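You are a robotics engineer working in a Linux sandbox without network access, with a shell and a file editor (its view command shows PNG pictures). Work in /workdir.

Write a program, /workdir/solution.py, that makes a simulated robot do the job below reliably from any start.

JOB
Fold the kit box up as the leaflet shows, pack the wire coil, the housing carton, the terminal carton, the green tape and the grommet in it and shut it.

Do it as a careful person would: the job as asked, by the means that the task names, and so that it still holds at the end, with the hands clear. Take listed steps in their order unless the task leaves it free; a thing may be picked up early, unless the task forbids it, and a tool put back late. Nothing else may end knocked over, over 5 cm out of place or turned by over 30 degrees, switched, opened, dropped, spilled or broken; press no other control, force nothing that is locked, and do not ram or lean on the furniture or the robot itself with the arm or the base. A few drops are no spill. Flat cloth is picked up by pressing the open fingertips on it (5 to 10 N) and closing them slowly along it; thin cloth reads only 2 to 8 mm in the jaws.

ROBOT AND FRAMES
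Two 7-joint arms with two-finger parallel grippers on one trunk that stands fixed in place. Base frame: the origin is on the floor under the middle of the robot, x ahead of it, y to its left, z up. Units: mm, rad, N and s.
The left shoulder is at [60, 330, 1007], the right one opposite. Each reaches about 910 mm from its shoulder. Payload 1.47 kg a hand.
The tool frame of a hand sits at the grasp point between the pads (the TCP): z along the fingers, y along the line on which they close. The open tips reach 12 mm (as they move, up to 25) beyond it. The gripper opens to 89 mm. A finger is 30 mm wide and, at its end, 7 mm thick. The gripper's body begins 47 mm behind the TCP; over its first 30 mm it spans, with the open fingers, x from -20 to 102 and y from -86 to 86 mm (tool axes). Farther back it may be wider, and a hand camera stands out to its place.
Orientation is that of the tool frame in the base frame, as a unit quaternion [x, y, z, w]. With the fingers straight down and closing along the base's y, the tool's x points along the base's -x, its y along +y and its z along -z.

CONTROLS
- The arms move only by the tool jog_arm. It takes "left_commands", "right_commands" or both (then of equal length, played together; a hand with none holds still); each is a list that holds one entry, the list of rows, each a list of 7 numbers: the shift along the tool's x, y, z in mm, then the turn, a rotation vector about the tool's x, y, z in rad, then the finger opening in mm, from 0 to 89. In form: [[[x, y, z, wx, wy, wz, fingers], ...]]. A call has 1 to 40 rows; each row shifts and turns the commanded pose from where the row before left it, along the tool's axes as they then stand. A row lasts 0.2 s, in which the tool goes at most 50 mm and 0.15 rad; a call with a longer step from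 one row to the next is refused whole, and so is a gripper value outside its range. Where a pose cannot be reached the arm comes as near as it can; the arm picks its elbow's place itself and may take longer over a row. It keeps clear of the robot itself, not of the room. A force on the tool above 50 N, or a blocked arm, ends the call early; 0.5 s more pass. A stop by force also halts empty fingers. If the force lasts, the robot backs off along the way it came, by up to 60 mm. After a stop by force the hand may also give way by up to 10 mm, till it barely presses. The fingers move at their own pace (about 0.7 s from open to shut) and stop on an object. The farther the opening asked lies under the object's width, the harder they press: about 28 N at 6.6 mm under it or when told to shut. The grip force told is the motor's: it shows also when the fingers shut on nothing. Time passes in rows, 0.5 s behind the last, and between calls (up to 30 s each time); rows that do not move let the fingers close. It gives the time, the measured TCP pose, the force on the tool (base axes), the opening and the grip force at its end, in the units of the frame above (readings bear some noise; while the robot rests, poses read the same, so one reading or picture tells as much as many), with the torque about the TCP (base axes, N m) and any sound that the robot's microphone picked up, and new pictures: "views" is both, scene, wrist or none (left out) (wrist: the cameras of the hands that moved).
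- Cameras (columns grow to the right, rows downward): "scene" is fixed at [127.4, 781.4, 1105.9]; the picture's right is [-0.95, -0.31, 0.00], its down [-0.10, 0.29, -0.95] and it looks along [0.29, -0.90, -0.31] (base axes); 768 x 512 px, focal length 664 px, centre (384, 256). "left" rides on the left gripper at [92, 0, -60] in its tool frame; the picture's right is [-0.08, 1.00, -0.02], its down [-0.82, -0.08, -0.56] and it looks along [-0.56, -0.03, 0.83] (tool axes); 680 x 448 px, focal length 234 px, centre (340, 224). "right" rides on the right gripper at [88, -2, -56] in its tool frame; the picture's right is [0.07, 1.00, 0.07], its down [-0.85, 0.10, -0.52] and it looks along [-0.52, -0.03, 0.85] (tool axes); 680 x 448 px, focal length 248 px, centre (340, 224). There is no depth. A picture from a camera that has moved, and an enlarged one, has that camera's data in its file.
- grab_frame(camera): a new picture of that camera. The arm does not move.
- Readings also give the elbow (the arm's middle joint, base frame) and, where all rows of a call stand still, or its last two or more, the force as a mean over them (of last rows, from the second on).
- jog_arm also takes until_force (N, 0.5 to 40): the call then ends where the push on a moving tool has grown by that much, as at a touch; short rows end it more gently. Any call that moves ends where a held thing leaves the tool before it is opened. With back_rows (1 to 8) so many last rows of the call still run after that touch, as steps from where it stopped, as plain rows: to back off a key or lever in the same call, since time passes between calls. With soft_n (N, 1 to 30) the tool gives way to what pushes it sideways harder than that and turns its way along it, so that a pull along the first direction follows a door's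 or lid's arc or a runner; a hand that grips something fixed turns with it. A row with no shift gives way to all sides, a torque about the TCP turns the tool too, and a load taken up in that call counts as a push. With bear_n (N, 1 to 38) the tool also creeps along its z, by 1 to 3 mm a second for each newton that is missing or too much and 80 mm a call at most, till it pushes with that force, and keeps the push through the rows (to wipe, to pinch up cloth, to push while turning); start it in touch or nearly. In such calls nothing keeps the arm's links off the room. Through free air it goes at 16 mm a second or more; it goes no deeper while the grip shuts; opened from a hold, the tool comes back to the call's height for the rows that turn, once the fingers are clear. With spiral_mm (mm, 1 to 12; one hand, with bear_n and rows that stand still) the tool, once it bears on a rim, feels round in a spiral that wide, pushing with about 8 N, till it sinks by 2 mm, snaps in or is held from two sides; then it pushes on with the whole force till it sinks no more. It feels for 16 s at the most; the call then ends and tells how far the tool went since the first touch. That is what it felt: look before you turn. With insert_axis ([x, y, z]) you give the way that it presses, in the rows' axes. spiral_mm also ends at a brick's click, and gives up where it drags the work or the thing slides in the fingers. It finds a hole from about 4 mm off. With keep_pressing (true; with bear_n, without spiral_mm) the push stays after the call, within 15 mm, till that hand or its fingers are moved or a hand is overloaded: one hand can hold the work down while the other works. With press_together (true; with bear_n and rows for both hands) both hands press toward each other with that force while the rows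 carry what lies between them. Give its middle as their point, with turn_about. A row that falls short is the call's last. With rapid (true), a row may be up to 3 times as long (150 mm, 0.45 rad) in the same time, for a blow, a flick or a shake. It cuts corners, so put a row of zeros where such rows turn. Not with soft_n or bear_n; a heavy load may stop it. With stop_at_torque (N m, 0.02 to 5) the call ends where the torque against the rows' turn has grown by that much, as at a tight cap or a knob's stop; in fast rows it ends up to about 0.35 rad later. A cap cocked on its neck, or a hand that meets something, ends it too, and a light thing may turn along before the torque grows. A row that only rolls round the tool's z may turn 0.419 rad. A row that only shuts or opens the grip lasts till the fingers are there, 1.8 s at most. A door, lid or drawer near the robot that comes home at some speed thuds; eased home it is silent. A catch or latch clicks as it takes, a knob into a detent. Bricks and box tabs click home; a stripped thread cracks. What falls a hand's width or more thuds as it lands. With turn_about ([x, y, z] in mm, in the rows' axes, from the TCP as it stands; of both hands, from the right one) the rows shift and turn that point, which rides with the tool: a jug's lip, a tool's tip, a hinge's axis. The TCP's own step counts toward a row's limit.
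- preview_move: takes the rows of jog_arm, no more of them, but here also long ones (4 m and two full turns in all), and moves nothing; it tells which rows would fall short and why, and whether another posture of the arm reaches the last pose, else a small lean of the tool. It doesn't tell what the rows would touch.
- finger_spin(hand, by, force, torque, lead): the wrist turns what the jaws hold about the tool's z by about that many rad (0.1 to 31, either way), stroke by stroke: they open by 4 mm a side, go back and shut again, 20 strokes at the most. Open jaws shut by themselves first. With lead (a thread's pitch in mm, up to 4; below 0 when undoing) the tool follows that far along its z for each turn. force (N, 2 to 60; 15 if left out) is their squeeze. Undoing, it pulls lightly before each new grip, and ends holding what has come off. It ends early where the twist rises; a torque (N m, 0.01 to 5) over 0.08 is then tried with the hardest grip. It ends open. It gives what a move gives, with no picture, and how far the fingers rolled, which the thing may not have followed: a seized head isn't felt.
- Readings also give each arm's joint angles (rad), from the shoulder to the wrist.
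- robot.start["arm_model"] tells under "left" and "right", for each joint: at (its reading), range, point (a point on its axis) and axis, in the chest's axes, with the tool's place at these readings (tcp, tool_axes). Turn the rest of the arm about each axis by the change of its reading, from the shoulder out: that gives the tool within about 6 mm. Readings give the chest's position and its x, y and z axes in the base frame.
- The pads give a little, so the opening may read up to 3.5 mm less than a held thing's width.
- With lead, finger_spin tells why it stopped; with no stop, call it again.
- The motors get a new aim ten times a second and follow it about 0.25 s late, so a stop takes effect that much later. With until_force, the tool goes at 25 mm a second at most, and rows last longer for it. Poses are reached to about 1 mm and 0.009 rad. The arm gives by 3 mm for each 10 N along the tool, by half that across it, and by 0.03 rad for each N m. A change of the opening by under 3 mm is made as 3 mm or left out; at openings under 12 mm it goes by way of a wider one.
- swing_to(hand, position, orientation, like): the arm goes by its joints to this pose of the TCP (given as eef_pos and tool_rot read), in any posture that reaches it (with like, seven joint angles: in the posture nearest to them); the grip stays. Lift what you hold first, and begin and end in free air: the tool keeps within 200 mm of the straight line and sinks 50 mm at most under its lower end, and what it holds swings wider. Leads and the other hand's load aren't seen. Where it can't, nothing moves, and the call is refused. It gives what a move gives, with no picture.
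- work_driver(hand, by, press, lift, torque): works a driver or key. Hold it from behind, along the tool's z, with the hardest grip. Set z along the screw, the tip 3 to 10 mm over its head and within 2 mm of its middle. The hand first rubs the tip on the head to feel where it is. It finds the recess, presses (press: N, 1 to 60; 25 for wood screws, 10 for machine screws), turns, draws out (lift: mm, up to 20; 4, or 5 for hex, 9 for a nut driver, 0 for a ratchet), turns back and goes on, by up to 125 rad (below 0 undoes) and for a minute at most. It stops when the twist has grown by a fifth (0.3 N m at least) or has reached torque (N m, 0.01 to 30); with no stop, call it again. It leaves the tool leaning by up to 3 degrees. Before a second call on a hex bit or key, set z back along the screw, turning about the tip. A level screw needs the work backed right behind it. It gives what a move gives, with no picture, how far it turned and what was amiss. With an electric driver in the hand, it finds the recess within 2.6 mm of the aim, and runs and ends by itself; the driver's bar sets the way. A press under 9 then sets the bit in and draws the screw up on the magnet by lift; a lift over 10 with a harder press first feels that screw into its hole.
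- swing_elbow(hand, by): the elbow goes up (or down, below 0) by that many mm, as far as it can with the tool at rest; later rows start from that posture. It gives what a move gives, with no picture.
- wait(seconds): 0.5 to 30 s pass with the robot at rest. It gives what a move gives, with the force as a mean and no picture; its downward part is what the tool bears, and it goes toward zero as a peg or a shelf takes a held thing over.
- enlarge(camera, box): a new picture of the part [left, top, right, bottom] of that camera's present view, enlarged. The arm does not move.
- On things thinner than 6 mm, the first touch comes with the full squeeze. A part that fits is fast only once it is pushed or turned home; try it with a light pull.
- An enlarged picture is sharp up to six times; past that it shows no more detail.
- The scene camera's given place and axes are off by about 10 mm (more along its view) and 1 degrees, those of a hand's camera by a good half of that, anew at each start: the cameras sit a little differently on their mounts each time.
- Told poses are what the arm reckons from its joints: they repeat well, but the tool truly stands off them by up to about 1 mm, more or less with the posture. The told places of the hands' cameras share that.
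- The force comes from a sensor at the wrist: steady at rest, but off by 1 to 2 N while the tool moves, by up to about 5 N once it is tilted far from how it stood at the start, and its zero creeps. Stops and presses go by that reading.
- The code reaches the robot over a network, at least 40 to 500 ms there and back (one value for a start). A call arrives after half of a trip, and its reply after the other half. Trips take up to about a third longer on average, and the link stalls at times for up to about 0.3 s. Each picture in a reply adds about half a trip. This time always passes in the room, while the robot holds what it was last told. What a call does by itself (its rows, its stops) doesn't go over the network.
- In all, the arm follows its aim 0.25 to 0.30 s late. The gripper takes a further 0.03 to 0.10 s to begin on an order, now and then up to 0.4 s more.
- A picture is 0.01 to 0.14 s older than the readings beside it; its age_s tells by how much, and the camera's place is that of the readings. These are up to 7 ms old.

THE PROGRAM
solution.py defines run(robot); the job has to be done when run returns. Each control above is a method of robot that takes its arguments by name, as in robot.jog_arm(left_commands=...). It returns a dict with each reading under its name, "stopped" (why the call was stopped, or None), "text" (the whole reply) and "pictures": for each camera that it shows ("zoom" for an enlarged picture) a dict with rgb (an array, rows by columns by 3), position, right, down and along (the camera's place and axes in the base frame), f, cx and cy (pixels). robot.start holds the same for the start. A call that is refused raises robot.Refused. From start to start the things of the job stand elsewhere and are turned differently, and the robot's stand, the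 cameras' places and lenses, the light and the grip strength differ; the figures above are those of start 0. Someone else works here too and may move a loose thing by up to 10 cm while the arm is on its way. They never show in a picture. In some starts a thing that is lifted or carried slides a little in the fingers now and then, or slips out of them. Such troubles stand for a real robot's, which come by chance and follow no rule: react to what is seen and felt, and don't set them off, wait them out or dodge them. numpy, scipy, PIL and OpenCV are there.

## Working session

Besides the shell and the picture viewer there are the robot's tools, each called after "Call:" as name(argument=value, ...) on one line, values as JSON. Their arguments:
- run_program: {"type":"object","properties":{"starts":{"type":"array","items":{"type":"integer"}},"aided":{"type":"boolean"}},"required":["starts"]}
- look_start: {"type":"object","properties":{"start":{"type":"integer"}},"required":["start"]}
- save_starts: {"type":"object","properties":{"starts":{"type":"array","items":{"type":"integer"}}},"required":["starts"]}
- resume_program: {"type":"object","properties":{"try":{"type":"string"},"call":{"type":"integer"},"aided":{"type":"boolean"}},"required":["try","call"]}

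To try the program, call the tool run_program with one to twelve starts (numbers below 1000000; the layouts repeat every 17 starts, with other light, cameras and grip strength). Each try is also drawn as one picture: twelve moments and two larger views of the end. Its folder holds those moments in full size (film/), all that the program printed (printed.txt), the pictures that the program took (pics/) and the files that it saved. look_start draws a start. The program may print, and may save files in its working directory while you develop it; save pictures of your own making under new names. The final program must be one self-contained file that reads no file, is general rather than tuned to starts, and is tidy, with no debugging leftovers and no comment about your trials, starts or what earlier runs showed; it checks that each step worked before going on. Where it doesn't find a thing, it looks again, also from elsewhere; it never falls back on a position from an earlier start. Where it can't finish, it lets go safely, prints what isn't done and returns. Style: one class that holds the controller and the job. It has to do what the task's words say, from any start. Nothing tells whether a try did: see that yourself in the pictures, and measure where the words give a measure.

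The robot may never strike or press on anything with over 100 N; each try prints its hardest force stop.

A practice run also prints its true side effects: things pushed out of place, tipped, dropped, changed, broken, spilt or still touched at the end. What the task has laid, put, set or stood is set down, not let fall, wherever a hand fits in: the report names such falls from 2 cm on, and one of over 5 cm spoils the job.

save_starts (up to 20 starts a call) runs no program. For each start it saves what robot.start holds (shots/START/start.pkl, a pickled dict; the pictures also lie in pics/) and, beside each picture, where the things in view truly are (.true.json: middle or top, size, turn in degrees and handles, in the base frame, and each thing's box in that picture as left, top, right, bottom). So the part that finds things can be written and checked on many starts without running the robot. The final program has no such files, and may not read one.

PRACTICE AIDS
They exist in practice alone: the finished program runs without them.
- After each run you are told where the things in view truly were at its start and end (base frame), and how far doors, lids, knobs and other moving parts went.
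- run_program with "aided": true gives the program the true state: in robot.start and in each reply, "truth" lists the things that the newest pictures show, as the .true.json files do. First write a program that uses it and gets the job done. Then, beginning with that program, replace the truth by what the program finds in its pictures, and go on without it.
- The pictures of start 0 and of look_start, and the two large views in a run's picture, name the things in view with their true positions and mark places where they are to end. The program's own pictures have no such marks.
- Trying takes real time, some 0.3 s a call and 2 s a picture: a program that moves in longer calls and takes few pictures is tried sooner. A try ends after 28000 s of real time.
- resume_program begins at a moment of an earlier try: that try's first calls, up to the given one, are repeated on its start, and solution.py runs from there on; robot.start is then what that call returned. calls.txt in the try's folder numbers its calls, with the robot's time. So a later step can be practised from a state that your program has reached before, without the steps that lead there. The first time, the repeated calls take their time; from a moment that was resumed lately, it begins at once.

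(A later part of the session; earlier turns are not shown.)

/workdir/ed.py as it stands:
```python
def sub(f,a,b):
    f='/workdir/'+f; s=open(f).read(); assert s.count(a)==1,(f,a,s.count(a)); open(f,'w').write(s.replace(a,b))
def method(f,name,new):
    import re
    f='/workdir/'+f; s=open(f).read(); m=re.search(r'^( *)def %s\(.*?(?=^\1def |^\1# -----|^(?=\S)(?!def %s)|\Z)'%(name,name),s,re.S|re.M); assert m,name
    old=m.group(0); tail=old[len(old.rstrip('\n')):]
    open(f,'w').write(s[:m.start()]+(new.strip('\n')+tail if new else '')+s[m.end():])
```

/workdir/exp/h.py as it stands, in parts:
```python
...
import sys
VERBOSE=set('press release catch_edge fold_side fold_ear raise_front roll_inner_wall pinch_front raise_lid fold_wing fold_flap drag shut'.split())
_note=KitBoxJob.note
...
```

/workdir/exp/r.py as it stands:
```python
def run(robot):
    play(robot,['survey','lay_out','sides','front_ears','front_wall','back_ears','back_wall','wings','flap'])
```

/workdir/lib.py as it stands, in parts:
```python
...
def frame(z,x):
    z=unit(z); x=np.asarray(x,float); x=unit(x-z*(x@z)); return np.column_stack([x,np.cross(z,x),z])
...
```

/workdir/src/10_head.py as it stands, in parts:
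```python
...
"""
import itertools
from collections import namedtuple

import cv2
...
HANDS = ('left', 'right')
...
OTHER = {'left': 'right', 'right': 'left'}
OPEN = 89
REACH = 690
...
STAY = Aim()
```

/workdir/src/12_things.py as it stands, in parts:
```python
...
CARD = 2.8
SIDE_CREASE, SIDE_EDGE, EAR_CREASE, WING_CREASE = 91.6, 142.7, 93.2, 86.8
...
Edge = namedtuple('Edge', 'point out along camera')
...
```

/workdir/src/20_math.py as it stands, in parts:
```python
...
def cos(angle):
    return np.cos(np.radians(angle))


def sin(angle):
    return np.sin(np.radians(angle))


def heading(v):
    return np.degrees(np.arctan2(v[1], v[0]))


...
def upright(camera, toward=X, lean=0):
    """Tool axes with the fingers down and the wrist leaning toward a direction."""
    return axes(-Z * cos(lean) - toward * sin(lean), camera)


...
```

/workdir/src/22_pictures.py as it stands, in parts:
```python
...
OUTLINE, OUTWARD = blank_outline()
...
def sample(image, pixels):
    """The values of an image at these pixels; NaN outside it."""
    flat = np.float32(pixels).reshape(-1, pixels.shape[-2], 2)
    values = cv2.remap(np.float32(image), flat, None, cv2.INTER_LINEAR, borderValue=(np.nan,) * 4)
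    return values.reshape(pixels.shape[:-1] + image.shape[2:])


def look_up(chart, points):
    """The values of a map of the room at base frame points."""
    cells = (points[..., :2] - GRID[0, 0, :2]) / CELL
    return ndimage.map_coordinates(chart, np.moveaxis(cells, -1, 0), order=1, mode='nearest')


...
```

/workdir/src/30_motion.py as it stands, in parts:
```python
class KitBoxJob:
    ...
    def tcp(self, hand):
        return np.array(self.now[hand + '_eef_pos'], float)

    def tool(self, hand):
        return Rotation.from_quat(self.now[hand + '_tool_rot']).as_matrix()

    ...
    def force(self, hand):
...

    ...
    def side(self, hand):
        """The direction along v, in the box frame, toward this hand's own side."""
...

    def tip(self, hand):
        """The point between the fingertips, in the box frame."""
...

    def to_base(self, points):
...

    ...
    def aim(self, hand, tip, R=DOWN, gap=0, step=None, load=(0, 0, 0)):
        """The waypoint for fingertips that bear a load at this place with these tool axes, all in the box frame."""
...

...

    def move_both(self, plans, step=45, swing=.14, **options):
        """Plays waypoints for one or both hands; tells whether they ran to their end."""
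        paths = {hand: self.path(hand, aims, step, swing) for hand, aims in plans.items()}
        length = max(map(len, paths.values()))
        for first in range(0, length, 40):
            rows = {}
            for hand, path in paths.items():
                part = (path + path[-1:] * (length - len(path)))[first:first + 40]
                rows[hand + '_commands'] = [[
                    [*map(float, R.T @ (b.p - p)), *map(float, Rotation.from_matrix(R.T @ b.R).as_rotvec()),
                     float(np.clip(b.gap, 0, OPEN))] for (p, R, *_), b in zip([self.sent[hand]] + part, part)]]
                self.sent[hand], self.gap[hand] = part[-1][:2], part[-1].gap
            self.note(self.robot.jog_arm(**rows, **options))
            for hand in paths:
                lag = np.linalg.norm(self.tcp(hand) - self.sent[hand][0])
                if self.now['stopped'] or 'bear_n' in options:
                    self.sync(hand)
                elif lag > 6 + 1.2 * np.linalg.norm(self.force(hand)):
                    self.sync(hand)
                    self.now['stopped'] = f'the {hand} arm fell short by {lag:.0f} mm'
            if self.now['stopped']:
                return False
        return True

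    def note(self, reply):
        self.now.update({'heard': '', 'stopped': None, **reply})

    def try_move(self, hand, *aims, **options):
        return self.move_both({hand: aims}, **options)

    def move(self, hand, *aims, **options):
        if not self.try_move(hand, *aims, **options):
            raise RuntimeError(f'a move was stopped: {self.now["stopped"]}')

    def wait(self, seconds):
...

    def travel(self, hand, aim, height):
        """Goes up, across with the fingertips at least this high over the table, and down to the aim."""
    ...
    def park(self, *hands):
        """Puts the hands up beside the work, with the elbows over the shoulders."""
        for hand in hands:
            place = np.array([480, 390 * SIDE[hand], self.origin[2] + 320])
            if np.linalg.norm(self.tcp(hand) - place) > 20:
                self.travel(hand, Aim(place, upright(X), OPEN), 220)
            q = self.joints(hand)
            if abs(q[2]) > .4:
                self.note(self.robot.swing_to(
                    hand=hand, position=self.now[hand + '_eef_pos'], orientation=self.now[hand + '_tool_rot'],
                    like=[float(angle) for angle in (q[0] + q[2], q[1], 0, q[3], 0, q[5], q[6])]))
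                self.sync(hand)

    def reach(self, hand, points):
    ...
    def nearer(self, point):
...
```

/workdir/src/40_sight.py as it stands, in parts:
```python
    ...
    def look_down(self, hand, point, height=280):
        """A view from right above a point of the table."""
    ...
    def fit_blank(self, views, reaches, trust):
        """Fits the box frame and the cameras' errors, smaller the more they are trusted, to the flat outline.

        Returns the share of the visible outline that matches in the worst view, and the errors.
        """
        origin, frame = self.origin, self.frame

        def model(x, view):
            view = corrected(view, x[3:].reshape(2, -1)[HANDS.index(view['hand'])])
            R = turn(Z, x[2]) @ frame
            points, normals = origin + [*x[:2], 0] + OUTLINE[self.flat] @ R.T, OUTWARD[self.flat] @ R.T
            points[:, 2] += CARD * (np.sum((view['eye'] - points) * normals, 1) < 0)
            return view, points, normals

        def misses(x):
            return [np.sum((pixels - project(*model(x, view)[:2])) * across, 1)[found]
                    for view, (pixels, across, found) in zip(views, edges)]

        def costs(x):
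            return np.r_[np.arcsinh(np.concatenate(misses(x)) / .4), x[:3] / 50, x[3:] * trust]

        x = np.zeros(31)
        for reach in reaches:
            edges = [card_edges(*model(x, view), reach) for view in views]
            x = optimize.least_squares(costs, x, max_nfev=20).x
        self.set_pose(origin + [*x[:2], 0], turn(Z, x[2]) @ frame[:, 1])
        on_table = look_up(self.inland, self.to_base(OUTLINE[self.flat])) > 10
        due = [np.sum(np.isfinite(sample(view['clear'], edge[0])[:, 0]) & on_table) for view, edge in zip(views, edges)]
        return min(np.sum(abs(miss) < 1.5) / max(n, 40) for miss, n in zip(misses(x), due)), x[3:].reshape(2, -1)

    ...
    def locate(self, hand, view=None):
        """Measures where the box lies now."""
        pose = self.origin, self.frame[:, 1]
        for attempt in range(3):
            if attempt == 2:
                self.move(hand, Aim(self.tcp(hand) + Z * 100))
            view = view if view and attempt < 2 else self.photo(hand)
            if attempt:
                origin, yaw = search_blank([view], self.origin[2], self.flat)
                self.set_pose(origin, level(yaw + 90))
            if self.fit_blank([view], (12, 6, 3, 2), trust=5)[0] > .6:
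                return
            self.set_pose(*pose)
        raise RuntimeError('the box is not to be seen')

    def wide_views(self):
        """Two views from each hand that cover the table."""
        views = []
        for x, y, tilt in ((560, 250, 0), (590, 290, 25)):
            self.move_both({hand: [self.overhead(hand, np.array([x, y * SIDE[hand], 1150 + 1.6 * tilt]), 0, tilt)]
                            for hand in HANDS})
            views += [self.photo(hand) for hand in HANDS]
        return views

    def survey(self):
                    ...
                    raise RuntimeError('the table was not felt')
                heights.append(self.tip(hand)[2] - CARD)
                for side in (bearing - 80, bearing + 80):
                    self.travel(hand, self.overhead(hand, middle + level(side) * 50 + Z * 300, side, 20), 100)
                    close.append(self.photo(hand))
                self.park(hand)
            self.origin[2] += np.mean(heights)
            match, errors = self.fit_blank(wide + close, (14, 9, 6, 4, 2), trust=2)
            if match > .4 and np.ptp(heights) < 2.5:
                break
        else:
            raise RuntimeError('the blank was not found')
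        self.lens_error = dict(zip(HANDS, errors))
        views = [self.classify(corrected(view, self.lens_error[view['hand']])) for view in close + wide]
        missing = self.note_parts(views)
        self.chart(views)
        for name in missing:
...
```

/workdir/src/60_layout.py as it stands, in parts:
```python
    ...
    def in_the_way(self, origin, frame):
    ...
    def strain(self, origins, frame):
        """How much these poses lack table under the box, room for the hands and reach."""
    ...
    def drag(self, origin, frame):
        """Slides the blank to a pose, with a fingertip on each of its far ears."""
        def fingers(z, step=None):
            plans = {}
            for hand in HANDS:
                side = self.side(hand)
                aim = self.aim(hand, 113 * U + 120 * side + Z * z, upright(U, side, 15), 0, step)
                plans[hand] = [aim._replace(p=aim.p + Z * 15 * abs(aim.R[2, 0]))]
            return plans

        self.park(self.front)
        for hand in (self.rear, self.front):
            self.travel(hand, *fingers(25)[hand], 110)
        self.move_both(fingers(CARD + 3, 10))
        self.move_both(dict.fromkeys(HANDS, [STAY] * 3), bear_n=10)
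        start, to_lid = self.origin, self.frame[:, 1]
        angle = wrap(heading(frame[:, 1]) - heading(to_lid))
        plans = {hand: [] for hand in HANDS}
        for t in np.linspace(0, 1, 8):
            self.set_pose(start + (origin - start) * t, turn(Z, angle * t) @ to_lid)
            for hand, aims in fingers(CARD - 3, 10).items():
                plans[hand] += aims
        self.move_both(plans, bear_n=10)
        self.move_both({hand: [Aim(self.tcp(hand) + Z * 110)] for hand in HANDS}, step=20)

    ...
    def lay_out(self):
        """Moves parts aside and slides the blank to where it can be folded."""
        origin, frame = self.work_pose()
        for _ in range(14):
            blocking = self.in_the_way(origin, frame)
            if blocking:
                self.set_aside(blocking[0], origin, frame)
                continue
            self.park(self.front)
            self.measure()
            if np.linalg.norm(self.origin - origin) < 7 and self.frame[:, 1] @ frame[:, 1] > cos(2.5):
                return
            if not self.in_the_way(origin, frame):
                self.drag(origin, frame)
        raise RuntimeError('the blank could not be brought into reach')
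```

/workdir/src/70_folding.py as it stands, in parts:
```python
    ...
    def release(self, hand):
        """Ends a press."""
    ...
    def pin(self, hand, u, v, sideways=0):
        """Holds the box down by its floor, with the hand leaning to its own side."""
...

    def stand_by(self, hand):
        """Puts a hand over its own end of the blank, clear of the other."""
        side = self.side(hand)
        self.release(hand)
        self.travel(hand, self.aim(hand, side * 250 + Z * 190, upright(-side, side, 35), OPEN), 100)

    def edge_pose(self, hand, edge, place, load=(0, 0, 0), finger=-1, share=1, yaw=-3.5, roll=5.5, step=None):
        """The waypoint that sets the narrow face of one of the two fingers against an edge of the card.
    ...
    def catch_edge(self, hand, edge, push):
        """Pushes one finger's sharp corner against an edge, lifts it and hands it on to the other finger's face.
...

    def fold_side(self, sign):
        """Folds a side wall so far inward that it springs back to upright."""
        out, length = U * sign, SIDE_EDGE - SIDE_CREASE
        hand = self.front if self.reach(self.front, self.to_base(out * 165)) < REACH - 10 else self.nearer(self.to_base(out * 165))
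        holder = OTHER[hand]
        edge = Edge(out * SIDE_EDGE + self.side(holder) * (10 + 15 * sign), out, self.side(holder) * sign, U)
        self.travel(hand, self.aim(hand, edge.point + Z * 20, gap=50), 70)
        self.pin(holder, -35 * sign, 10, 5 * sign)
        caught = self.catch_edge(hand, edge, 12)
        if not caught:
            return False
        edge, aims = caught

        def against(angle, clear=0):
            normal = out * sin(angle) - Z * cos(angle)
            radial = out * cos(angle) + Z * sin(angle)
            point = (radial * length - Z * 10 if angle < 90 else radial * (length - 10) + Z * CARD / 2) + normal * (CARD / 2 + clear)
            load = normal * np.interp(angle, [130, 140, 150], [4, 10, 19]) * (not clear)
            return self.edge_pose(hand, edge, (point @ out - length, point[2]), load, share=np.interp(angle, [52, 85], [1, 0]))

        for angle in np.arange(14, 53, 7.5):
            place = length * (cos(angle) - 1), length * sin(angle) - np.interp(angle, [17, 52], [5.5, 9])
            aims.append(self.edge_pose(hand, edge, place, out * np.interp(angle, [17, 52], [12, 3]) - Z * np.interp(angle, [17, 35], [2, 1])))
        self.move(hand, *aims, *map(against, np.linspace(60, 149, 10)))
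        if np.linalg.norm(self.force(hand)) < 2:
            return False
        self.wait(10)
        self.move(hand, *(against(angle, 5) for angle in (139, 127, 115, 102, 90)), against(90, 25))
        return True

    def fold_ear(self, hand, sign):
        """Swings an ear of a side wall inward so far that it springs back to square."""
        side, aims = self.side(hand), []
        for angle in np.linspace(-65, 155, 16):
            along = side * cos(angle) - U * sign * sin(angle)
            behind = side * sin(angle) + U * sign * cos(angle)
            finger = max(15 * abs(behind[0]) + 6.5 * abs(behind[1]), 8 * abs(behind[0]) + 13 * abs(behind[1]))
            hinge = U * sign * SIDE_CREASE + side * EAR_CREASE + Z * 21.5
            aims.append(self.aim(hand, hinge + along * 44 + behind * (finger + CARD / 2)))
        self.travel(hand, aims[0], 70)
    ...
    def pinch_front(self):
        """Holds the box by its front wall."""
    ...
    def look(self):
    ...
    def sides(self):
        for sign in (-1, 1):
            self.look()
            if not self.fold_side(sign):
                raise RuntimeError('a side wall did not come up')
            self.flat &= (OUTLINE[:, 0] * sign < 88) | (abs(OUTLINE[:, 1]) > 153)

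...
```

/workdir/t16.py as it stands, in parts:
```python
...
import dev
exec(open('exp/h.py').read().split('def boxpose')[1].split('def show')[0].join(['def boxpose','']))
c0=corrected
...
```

```bash
cd /workdir && python3 - <<'E'
from ed import *
sub('src/10_head.py','import itertools\n','import itertools\nimport re\n')
method('src/30_motion.py','move_both','''
    def move_both(self, plans, step=45, swing=.14, **options):
        """Plays waypoints for one or both hands; tells whether they ran to their end.

        Card that springs off shut fingers ends a call like a lost load, so that stop is passed over.
        """
        paths = {hand: self.path(hand, aims, step, swing) for hand, aims in plans.items()}
        length, done = max(map(len, paths.values())), 0
        while done < length:
            rows = {}
            for hand, path in paths.items():
                part = (path + path[-1:] * (length - len(path)))[done:done + 36]
                part = self.path(hand, part[:1], 49, .149) + part[1:]
                rows[hand + '_commands'] = [[
                    [*map(float, R.T @ (b.p - p)), *map(float, Rotation.from_matrix(R.T @ b.R).as_rotvec()),
                     float(np.clip(b.gap, 0, OPEN))] for (p, R, *_), b in zip([self.sent[hand]] + part, part)]]
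                self.sent[hand], self.gap[hand] = part[-1][:2], part[-1].gap
            count = max(len(own) for own, in rows.values())
            for own, in rows.values():
                own += [[0] * 6 + own[-1][6:]] * (count - len(own))
            self.note(self.robot.jog_arm(**rows, **options))
            for hand in paths:
                lag = np.linalg.norm(self.tcp(hand) - self.sent[hand][0])
                if self.now['stopped'] or 'bear_n' in options:
                    self.sync(hand)
                elif lag > 6 + 1.2 * np.linalg.norm(self.force(hand)):
                    self.sync(hand)
                    self.now['stopped'] = f'the {hand} arm fell short by {lag:.0f} mm'
            let_go = re.search(r'row (\\d+).*left the tool', self.now['stopped'] or '')
            if self.now['stopped'] and not let_go:
                return False
            done += int(let_go[1]) if let_go else 36
        return True
''')
sub('src/30_motion.py','''        self.now.update({'heard': '', 'stopped': None, **reply})
''','''        self.now.update({'heard': '', 'stopped': None, **reply})
        if self.now['stopped']:
            self.sync(*HANDS)
''')
sub('src/30_motion.py','''                if self.now['stopped'] or 'bear_n' in options:''','''                if 'bear_n' in options:''')
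method('src/30_motion.py','sync','''
    def sync(self, *hands):
        self.sent.update({hand: (self.tcp(hand), self.tool(hand)) for hand in hands})
''')
sub('src/30_motion.py','''            place = np.array([480,''','''            self.release(hand)
            place = np.array([480,''')
sub('src/40_sight.py','''        on_table = look_up(self.inland, self.to_base(OUTLINE[self.flat])) > 10
        due = [np.sum(np.isfinite(sample(view['clear'], edge[0])[:, 0]) & on_table) for view, edge in zip(views, edges)]
''','''        due = [np.isfinite(sample(view['clear'], edge[0])[:, 0]).sum() for view, edge in zip(views, edges)]
''')
sub('src/40_sight.py','trust=5)[0] > .6','trust=100)[0] > .7')
sub('src/40_sight.py','match > .4','match > .6')
method('src/60_layout.py','measure','''
    def measure(self, hand, v=60):
        """Locates the box from above this point of its middle line."""
        self.park(OTHER[hand])
        self.locate(hand, self.look_down(hand, self.to_base(V * v)))
''')
sub('src/60_layout.py','''            self.park(self.front)
            self.measure()
''','''            self.measure(self.front)
''')
sub('src/60_layout.py','< 7 and self.frame[:, 1] @ frame[:, 1] > cos(2.5)','< 25 and self.frame[:, 1] @ frame[:, 1] > cos(4) and (\n                    self.strain(self.origin[None], self.frame) < self.strain(origin[None], frame) + 8 + 3 * attempt\n                    and not self.in_the_way(self.origin, self.frame))')
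sub('src/60_layout.py','for _ in range(14)','for attempt in range(14)')
sub('src/60_layout.py','''        self.park(self.front)
        for hand in (self.rear, self.front):''','''        for hand in (self.front, self.rear):''')
method('src/70_folding.py','stand_by','')
method('src/70_folding.py','look','')
method('src/70_folding.py','fold_side','''
    def fold_side(self, sign):
        """Folds a side wall so far inward that it springs back to upright."""
        out, length = U * sign, SIDE_EDGE - SIDE_CREASE
        hand = self.front if self.reach(self.front, self.to_base(out * 165)) < REACH - 10 else self.nearer(self.to_base(out * 165))
        holder = OTHER[hand]
        self.measure(hand)
        edge = Edge(out * SIDE_EDGE + self.side(holder) * (10 + 15 * sign), out, self.side(holder) * sign, U)
        self.travel(hand, self.aim(hand, edge.point + Z * 20, gap=50), 70)
        self.pin(holder, -35 * sign, 10, 5 * sign)
        caught = self.catch_edge(hand, edge, 12)
        if not caught:
            return False
        edge, aims = caught

        def against(angle, load, clear=0):
            normal = out * sin(angle) - Z * cos(angle)
            radial = out * cos(angle) + Z * sin(angle)
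            point = (radial * length - Z * 10 if angle < 90 else radial * (length - 10) + Z * CARD / 2) + normal * (CARD / 2 + clear)
            return self.edge_pose(hand, edge, (point @ out - length, point[2]), normal * load, share=np.interp(angle, [52, 85], [1, 0]))

        for angle in np.arange(14, 53, 7.5):
            place = length * (cos(angle) - 1), length * sin(angle) - np.interp(angle, [17, 52], [5.5, 9])
            aims.append(self.edge_pose(hand, edge, place, out * np.interp(angle, [17, 52], [12, 3]) - Z * np.interp(angle, [17, 35], [2, 1])))
        self.move(hand, *aims, *(against(angle, 4) for angle in range(60, 141, 10)))
        if np.linalg.norm(self.force(hand)) < 2:
            return False
        load = 12
        for _ in range(14):
            self.move(hand, against(150, load), *[STAY] * 3)
            corner = self.tip(hand) - edge.point - out * (15.5 - length) - Z * CARD / 2
            if heading([corner @ out, corner[2]]) > 148:
                break
            load += min(2.5, 35 - np.linalg.norm(self.force(hand)))
        self.move(hand, against(150, 9))
        self.wait(8)
        self.move(hand, *(against(angle, 0, 5) for angle in (139, 127, 115, 102, 90)), against(90, 0, 25))
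        return True
''')
sub('src/70_folding.py','''            self.look()
            if not self.fold_side''','''            if not self.fold_side''')
sub('src/70_folding.py','''        self.look()
        self.pin(self.rear, 0, 50)''','''        self.measure(self.front)
        self.travel(self.front, self.aim(self.front, [60, -140, 90]), 90)
        self.pin(self.rear, 0, 50)''')
sub('src/70_folding.py','''        self.look()
        self.pinch_front()''','''        self.measure(self.front)
        self.pinch_front()''')
sub('exp/h.py',"'drag shut'" if 0 else "fold_flap drag shut","fold_flap shut")
E
./mk.sh exp/h.py exp/r.py
```

```text
(no output)
```

Call:
run_program(starts=[25,30,20], aided=true)

```text
start 25: the program ran to its end; ended at 469 s after 185 calls; force stops 0; side effects: kit box front is still touched; kit box inner is still touched; picture: runs/053_start25/film.png
truly, at the start (base frame, mm): kit box middle [621.0, 25.0, 740.0], turned 50.0 degrees; wire coil middle [732.0, -230.0, 748.0]; kit box inside top [619.0, 26.0, 742.0], turned 50.0 degrees; housing carton middle [656.0, 462.0, 753.0], turned -53.0 degrees; terminal carton middle [494.0, 496.0, 752.0], turned 165.0 degrees; green tape middle [592.0, -418.0, 748.0], turned -101.0 degrees; grommet middle [584.0, -265.0, 753.0], turned -11.0 degrees; kit box lid middle [438.0, 180.0, 740.0], turned to -0.0 degrees (shut 90.0, open 0.0); kit box left lid wing middle [366.0, 100.0, 740.0], turned to 0.0 degrees (shut 90.0, open 0.0); kit box back wall middle [528.0, 104.0, 740.0], turned to -0.0 degrees (shut 90.0, open 0.0); kit box lid flap middle [353.0, 252.0, 740.0], turned to 0.0 degrees (shut 90.0, open 0.0); kit box right lid wing middle [505.0, 263.0,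 740.0], turned to 0.0 degrees (shut 90.0, open 0.0); kit box left back ear middle [452.0, 14.0, 740.0], turned to 0.0 degrees (shut 90.0, open 0.0); kit box right back ear middle [604.0, 193.0, 740.0], turned to 0.0 degrees (shut 90.0, open 0.0); kit box left side middle [545.0, -65.0, 740.0], turned to 0.0 degrees (shut 90.0, open 0.0); kit box right side middle [697.0, 114.0, 740.0], turned to 0.0 degrees (shut 90.0, open 0.0)
truly, at the end (base frame, mm): kit box middle [537.0, 68.0, 741.0], turned 7.0 degrees; wire coil middle [732.0, -230.0, 748.0]; kit box inside top [537.0, 70.0, 742.0], turned 7.0 degrees; housing carton middle [656.0, 462.0, 753.0], turned -53.0 degrees; terminal carton middle [494.0, 496.0, 752.0], turned 165.0 degrees; green tape middle [592.0, -418.0, 748.0], turned -101.0 degrees; grommet middle [584.0, -265.0, 753.0], turned -11.0 degrees; kit box inner wall middle [548.0, -21.0, 767.0], turned to 92.7 degrees (shut 90.0, open 0.0); kit box front wall middle [549.0, -28.0, 767.0], turned to 89.8 degrees (shut 90.0, open 0.0); kit box wall top middle [548.0, -24.0, 792.0], turned to 87.9 degrees (shut 90.0, open 0.0); kit box right front ear middle [610.0, -17.0, 766.0], turned to 89.6 degrees (shut 90.0, open 0.0); kit box left front ear middle [486.0, -32.0, 767.0], turned to 89.6 degrees (shut 90.0, open 0.0); kit box lid flap middle [500.0, 364.0, 867.0], turned to 79.0 degrees (shut 90.0, open 0.0); kit box right side middle [627.0, 80.0, 766.0], turned to 90.9 degrees (shut 90.0, open 0.0); kit box left side middle [446.0, 57.0, 766.0], turned to 89.1 degrees (shut 90.0, open 0.0); kit box lid middle [509.0, 291.0, 803.0], turned to 7.6 degrees (shut 90.0, open 0.0)
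truly, parts that move: kit box lid turns from 90 (shut) to 0 (open) degrees: -0 at the start, -1.6 to 25.6 on the way, 7.6 at the end; kit box left lid wing turns from 90 (shut) to 0 (open) degrees: 0 at the start, 0 to 147.5 on the way, 87.7 at the end; kit box back wall turns from 90 (shut) to 0 (open) degrees: -0 at the start, -0 to -0 on the way, -0 at the end; kit box lid flap turns from 90 (shut) to 0 (open) degrees: 0 at the start, -33.5 to 133.6 on the way, 79 at the end; kit box right lid wing turns from 90 (shut) to 0 (open) degrees: 0 at the start, 0 to 147.4 on the way, 87.7 at the end; kit box left back ear turns from 90 (shut) to 0 (open) degrees: 0 at the start, -25.9 to 154.4 on the way, 87.1 at the end; kit box right back ear turns from 90 (shut) to 0 (open) degrees: 0 at the start, -59.2 to 155.5 on the way, 88.9 at the end; kit box left side turns from 90 (shut) to 0 (open) degrees: 0 at the start, 0 to 145.6 on the way, 89.1 at the end
survey:33 lay_out:56 sides:102 front_ears:119 front_wall:140 back_ears:155 back_wall:162 wings:173 flap:185 elbow -491

start 30: the program ran to its end; ended at 255 s after 128 calls; force stops 0; side effects: none; picture: runs/053_start30/film.png
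truly, at the start (base frame, mm): kit box middle [619.0, 151.0, 746.0], turned 174.0 degrees; wire coil middle [726.0, -273.0, 753.0]; kit box inside top [619.0, 150.0, 747.0], turned 174.0 degrees; housing carton middle [430.0, 286.0, 759.0], turned -70.0 degrees; terminal carton middle [598.0, 488.0, 757.0], turned -14.0 degrees; green tape middle [662.0, -431.0, 753.0], turned 104.0 degrees; grommet middle [540.0, -267.0, 758.0], turned -113.0 degrees; kit box right lid wing middle [487.0, -79.0, 746.0], turned to 0.0 degrees (shut 90.0, open 0.0); kit box lid flap middle [582.0, -198.0, 746.0], turned to 0.0 degrees (shut 90.0, open 0.0); kit box right side middle [503.0, 164.0, 746.0], turned to 0.0 degrees (shut 90.0, open 0.0); kit box lid middle [594.0, -87.0, 746.0], turned to 0.0 degrees (shut 90.0, open 0.0); kit box right front ear middle [516.0, 286.0, 746.0], turned to -0.0 degrees (shut 90.0, open 0.0); kit box right back ear middle [490.0, 43.0, 746.0], turned to 0.0 degrees (shut 90.0, open 0.0); kit box front wall middle [632.0, 273.0, 746.0], turned to -0.0 degrees (shut 90.0, open 0.0); kit box back wall middle [607.0, 30.0, 746.0], turned to -0.0 degrees (shut 90.0, open 0.0); kit box left lid wing middle [700.0, -101.0, 746.0], turned to 0.0 degrees (shut 90.0, open 0.0)
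truly, at the end (base frame, mm): kit box middle [512.0, 116.0, 746.0], turned 171.0 degrees; wire coil middle [726.0, -273.0, 753.0]; kit box inside top [512.0, 114.0, 747.0], turned 171.0 degrees; housing carton middle [444.0, 406.0, 759.0], turned -70.0 degrees; terminal carton middle [598.0, 488.0, 757.0], turned -14.0 degrees; green tape middle [662.0, -431.0, 753.0], turned 104.0 degrees; grommet middle [535.0, -324.0, 758.0], turned -114.0 degrees; kit box left side middle [602.0, 102.0, 771.0], turned to 92.5 degrees (shut 90.0, open 0.0); kit box left back ear middle [601.0, -15.0, 772.0], turned to -35.0 degrees (shut 90.0, open 0.0); kit box left front ear middle [636.0, 216.0, 772.0], turned to -35.0 degrees (shut 90.0, open 0.0); kit box back wall middle [494.0, -5.0, 746.0], turned to 0.0 degrees (shut 90.0, open 0.0); kit box front wall middle [530.0, 237.0, 746.0], turned to 0.0 degrees (shut 90.0, open 0.0); kit box right side middle [419.0, 130.0, 771.0], turned to 84.0 degrees (shut 90.0, open 0.0); kit box left lid wing middle [582.0, -140.0, 746.0], turned to 0.0 degrees (shut 90.0, open 0.0); kit box wall top middle [535.0, 265.0, 746.0], turned to 0.1 degrees (shut 90.0, open 0.0); kit box right back ear middle [395.0, 11.0, 770.0], turned to -13.0 degrees (shut 90.0, open 0.0)
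truly, parts that move: kit box right lid wing turns from 90 (shut) to 0 (open) degrees: 0 at the start, 0 to 0 on the way, 0 at the end; kit box lid flap turns from 90 (shut) to 0 (open) degrees: 0 at the start, 0 to 0 on the way, 0 at the end; kit box right side turns from 90 (shut) to 0 (open) degrees: 0 at the start, 0 to 148 on the way, 84 at the end; kit box lid turns from 90 (shut) to 0 (open) degrees: 0 at the start, -0.3 to 0 on the way, -0.3 at the end; kit box right front ear turns from 90 (shut) to 0 (open) degrees: -0 at the start, -32 to -0 on the way, -13 at the end; kit box right back ear turns from 90 (shut) to 0 (open) degrees: 0 at the start, -31.9 to 0 on the way, -13 at the end; kit box front wall turns from 90 (shut) to 0 (open) degrees: -0 at the start, -0 to 0.1 on the way, 0 at the end; kit box back wall turns from 90 (shut) to 0 (open) degrees: -0 at the start, -0 to 0.2 on the way, 0 at the end
FAILED 128 RuntimeError('a move was stopped: the right arm fell short by 500 mm') ['front_ears', 'measure', 'park', 'travel', 'move']
survey:33 lay_out:83 sides:126 elbow -417

start 20: the program ran to its end; ended at 239 s after 115 calls; force stops 0; side effects: kit box is still touched; picture: runs/053_start20/film.png
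truly, at the start (base frame, mm): kit box middle [632.0, -16.0, 739.0], turned 14.0 degrees; wire coil middle [782.0, -339.0, 746.0]; kit box inside top [632.0, -14.0, 741.0], turned 14.0 degrees; housing carton middle [647.0, 395.0, 754.0], turned -138.0 degrees; terminal carton middle [592.0, -336.0, 751.0], turned -95.0 degrees; green tape middle [503.0, -273.0, 747.0], turned -140.0 degrees; grommet middle [424.0, 349.0, 750.0], turned 51.0 degrees; kit box left back ear middle [489.0, 75.0, 739.0], turned to 0.0 degrees (shut 90.0, open 0.0); kit box left front ear middle [548.0, -163.0, 739.0], turned to -0.0 degrees (shut 90.0, open 0.0); kit box left lid wing middle [470.0, 194.0, 739.0], turned to 0.0 degrees (shut 90.0, open 0.0); kit box back wall middle [603.0, 103.0, 739.0], turned to -0.0 degrees (shut 90.0, open 0.0); kit box lid middle [575.0, 217.0, 739.0], turned to 0.0 degrees (shut 90.0, open 0.0); kit box left side middle [518.0, -44.0, 739.0], turned to 0.0 degrees (shut 90.0, open 0.0); kit box wall top middle [668.0, -163.0, 739.0], turned to -0.0 degrees (shut 90.0, open 0.0); kit box front wall middle [661.0, -135.0, 739.0], turned to -0.0 degrees (shut 90.0, open 0.0); kit box inner wall middle [675.0, -190.0, 739.0], turned to 0.0 degrees (shut 90.0, open 0.0)
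truly, at the end (base frame, mm): kit box middle [529.0, 38.0, 739.0], turned 7.0 degrees; wire coil middle [782.0, -339.0, 746.0]; kit box inside top [529.0, 40.0, 741.0], turned 7.0 degrees; housing carton middle [684.0, 401.0, 754.0], turned -138.0 degrees; terminal carton middle [592.0, -336.0, 751.0], turned -95.0 degrees; green tape middle [503.0, -273.0, 747.0], turned -140.0 degrees; grommet middle [419.0, 460.0, 750.0], turned 51.0 degrees; kit box left side middle [435.0, 27.0, 765.0], turned to 83.5 degrees (shut 90.0, open 0.0); kit box front wall middle [543.0, -84.0, 739.0], turned to 0.0 degrees (shut 90.0, open 0.0); kit box left front ear middle [441.0, -94.0, 764.0], turned to -15.8 degrees (shut 90.0, open 0.0); kit box right side middle [619.0, 48.0, 765.0], turned to 91.2 degrees (shut 90.0, open 0.0); kit box wall top middle [546.0, -112.0, 739.0], turned to 0.1 degrees (shut 90.0, open 0.0); kit box back wall middle [515.0, 159.0, 739.0], turned to 0.0 degrees (shut 90.0, open 0.0); kit box inner wall middle [550.0, -140.0, 739.0], turned to 0.0 degrees (shut 90.0, open 0.0); kit box left back ear middle [414.0, 146.0, 764.0], turned to -15.7 degrees (shut 90.0, open 0.0); kit box right back ear middle [620.0, 167.0, 765.0], turned to -29.4 degrees (shut 90.0, open 0.0)
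truly, parts that move: kit box left back ear turns from 90 (shut) to 0 (open) degrees: 0 at the start, -37.9 to 0 on the way, -15.7 at the end; kit box left front ear turns from 90 (shut) to 0 (open) degrees: -0 at the start, -38 to -0 on the way, -15.8 at the end; kit box left lid wing turns from 90 (shut) to 0 (open) degrees: 0 at the start, 0 to 0 on the way, -0 at the end; kit box back wall turns from 90 (shut) to 0 (open) degrees: -0 at the start, -0 to 0.2 on the way, 0 at the end; kit box lid turns from 90 (shut) to 0 (open) degrees: 0 at the start, -0.3 to 0 on the way, -0 at the end; kit box left side turns from 90 (shut) to 0 (open) degrees: 0 at the start, 0 to 149.3 on the way, 83.5 at the end; kit box wall top turns from 90 (shut) to 0 (open) degrees: -0 at the start, -0 to 0.1 on the way, 0.1 at the end; kit box front wall turns from 90 (shut) to 0 (open) degrees: -0 at the start, -0 to -0 on the way, 0 at the end
FAILED 115 RuntimeError('a move was stopped: the left arm fell short by 425 mm') ['front_ears', 'measure', 'park', 'travel', 'move']
survey:33 lay_out:70 sides:113 elbow -456
```

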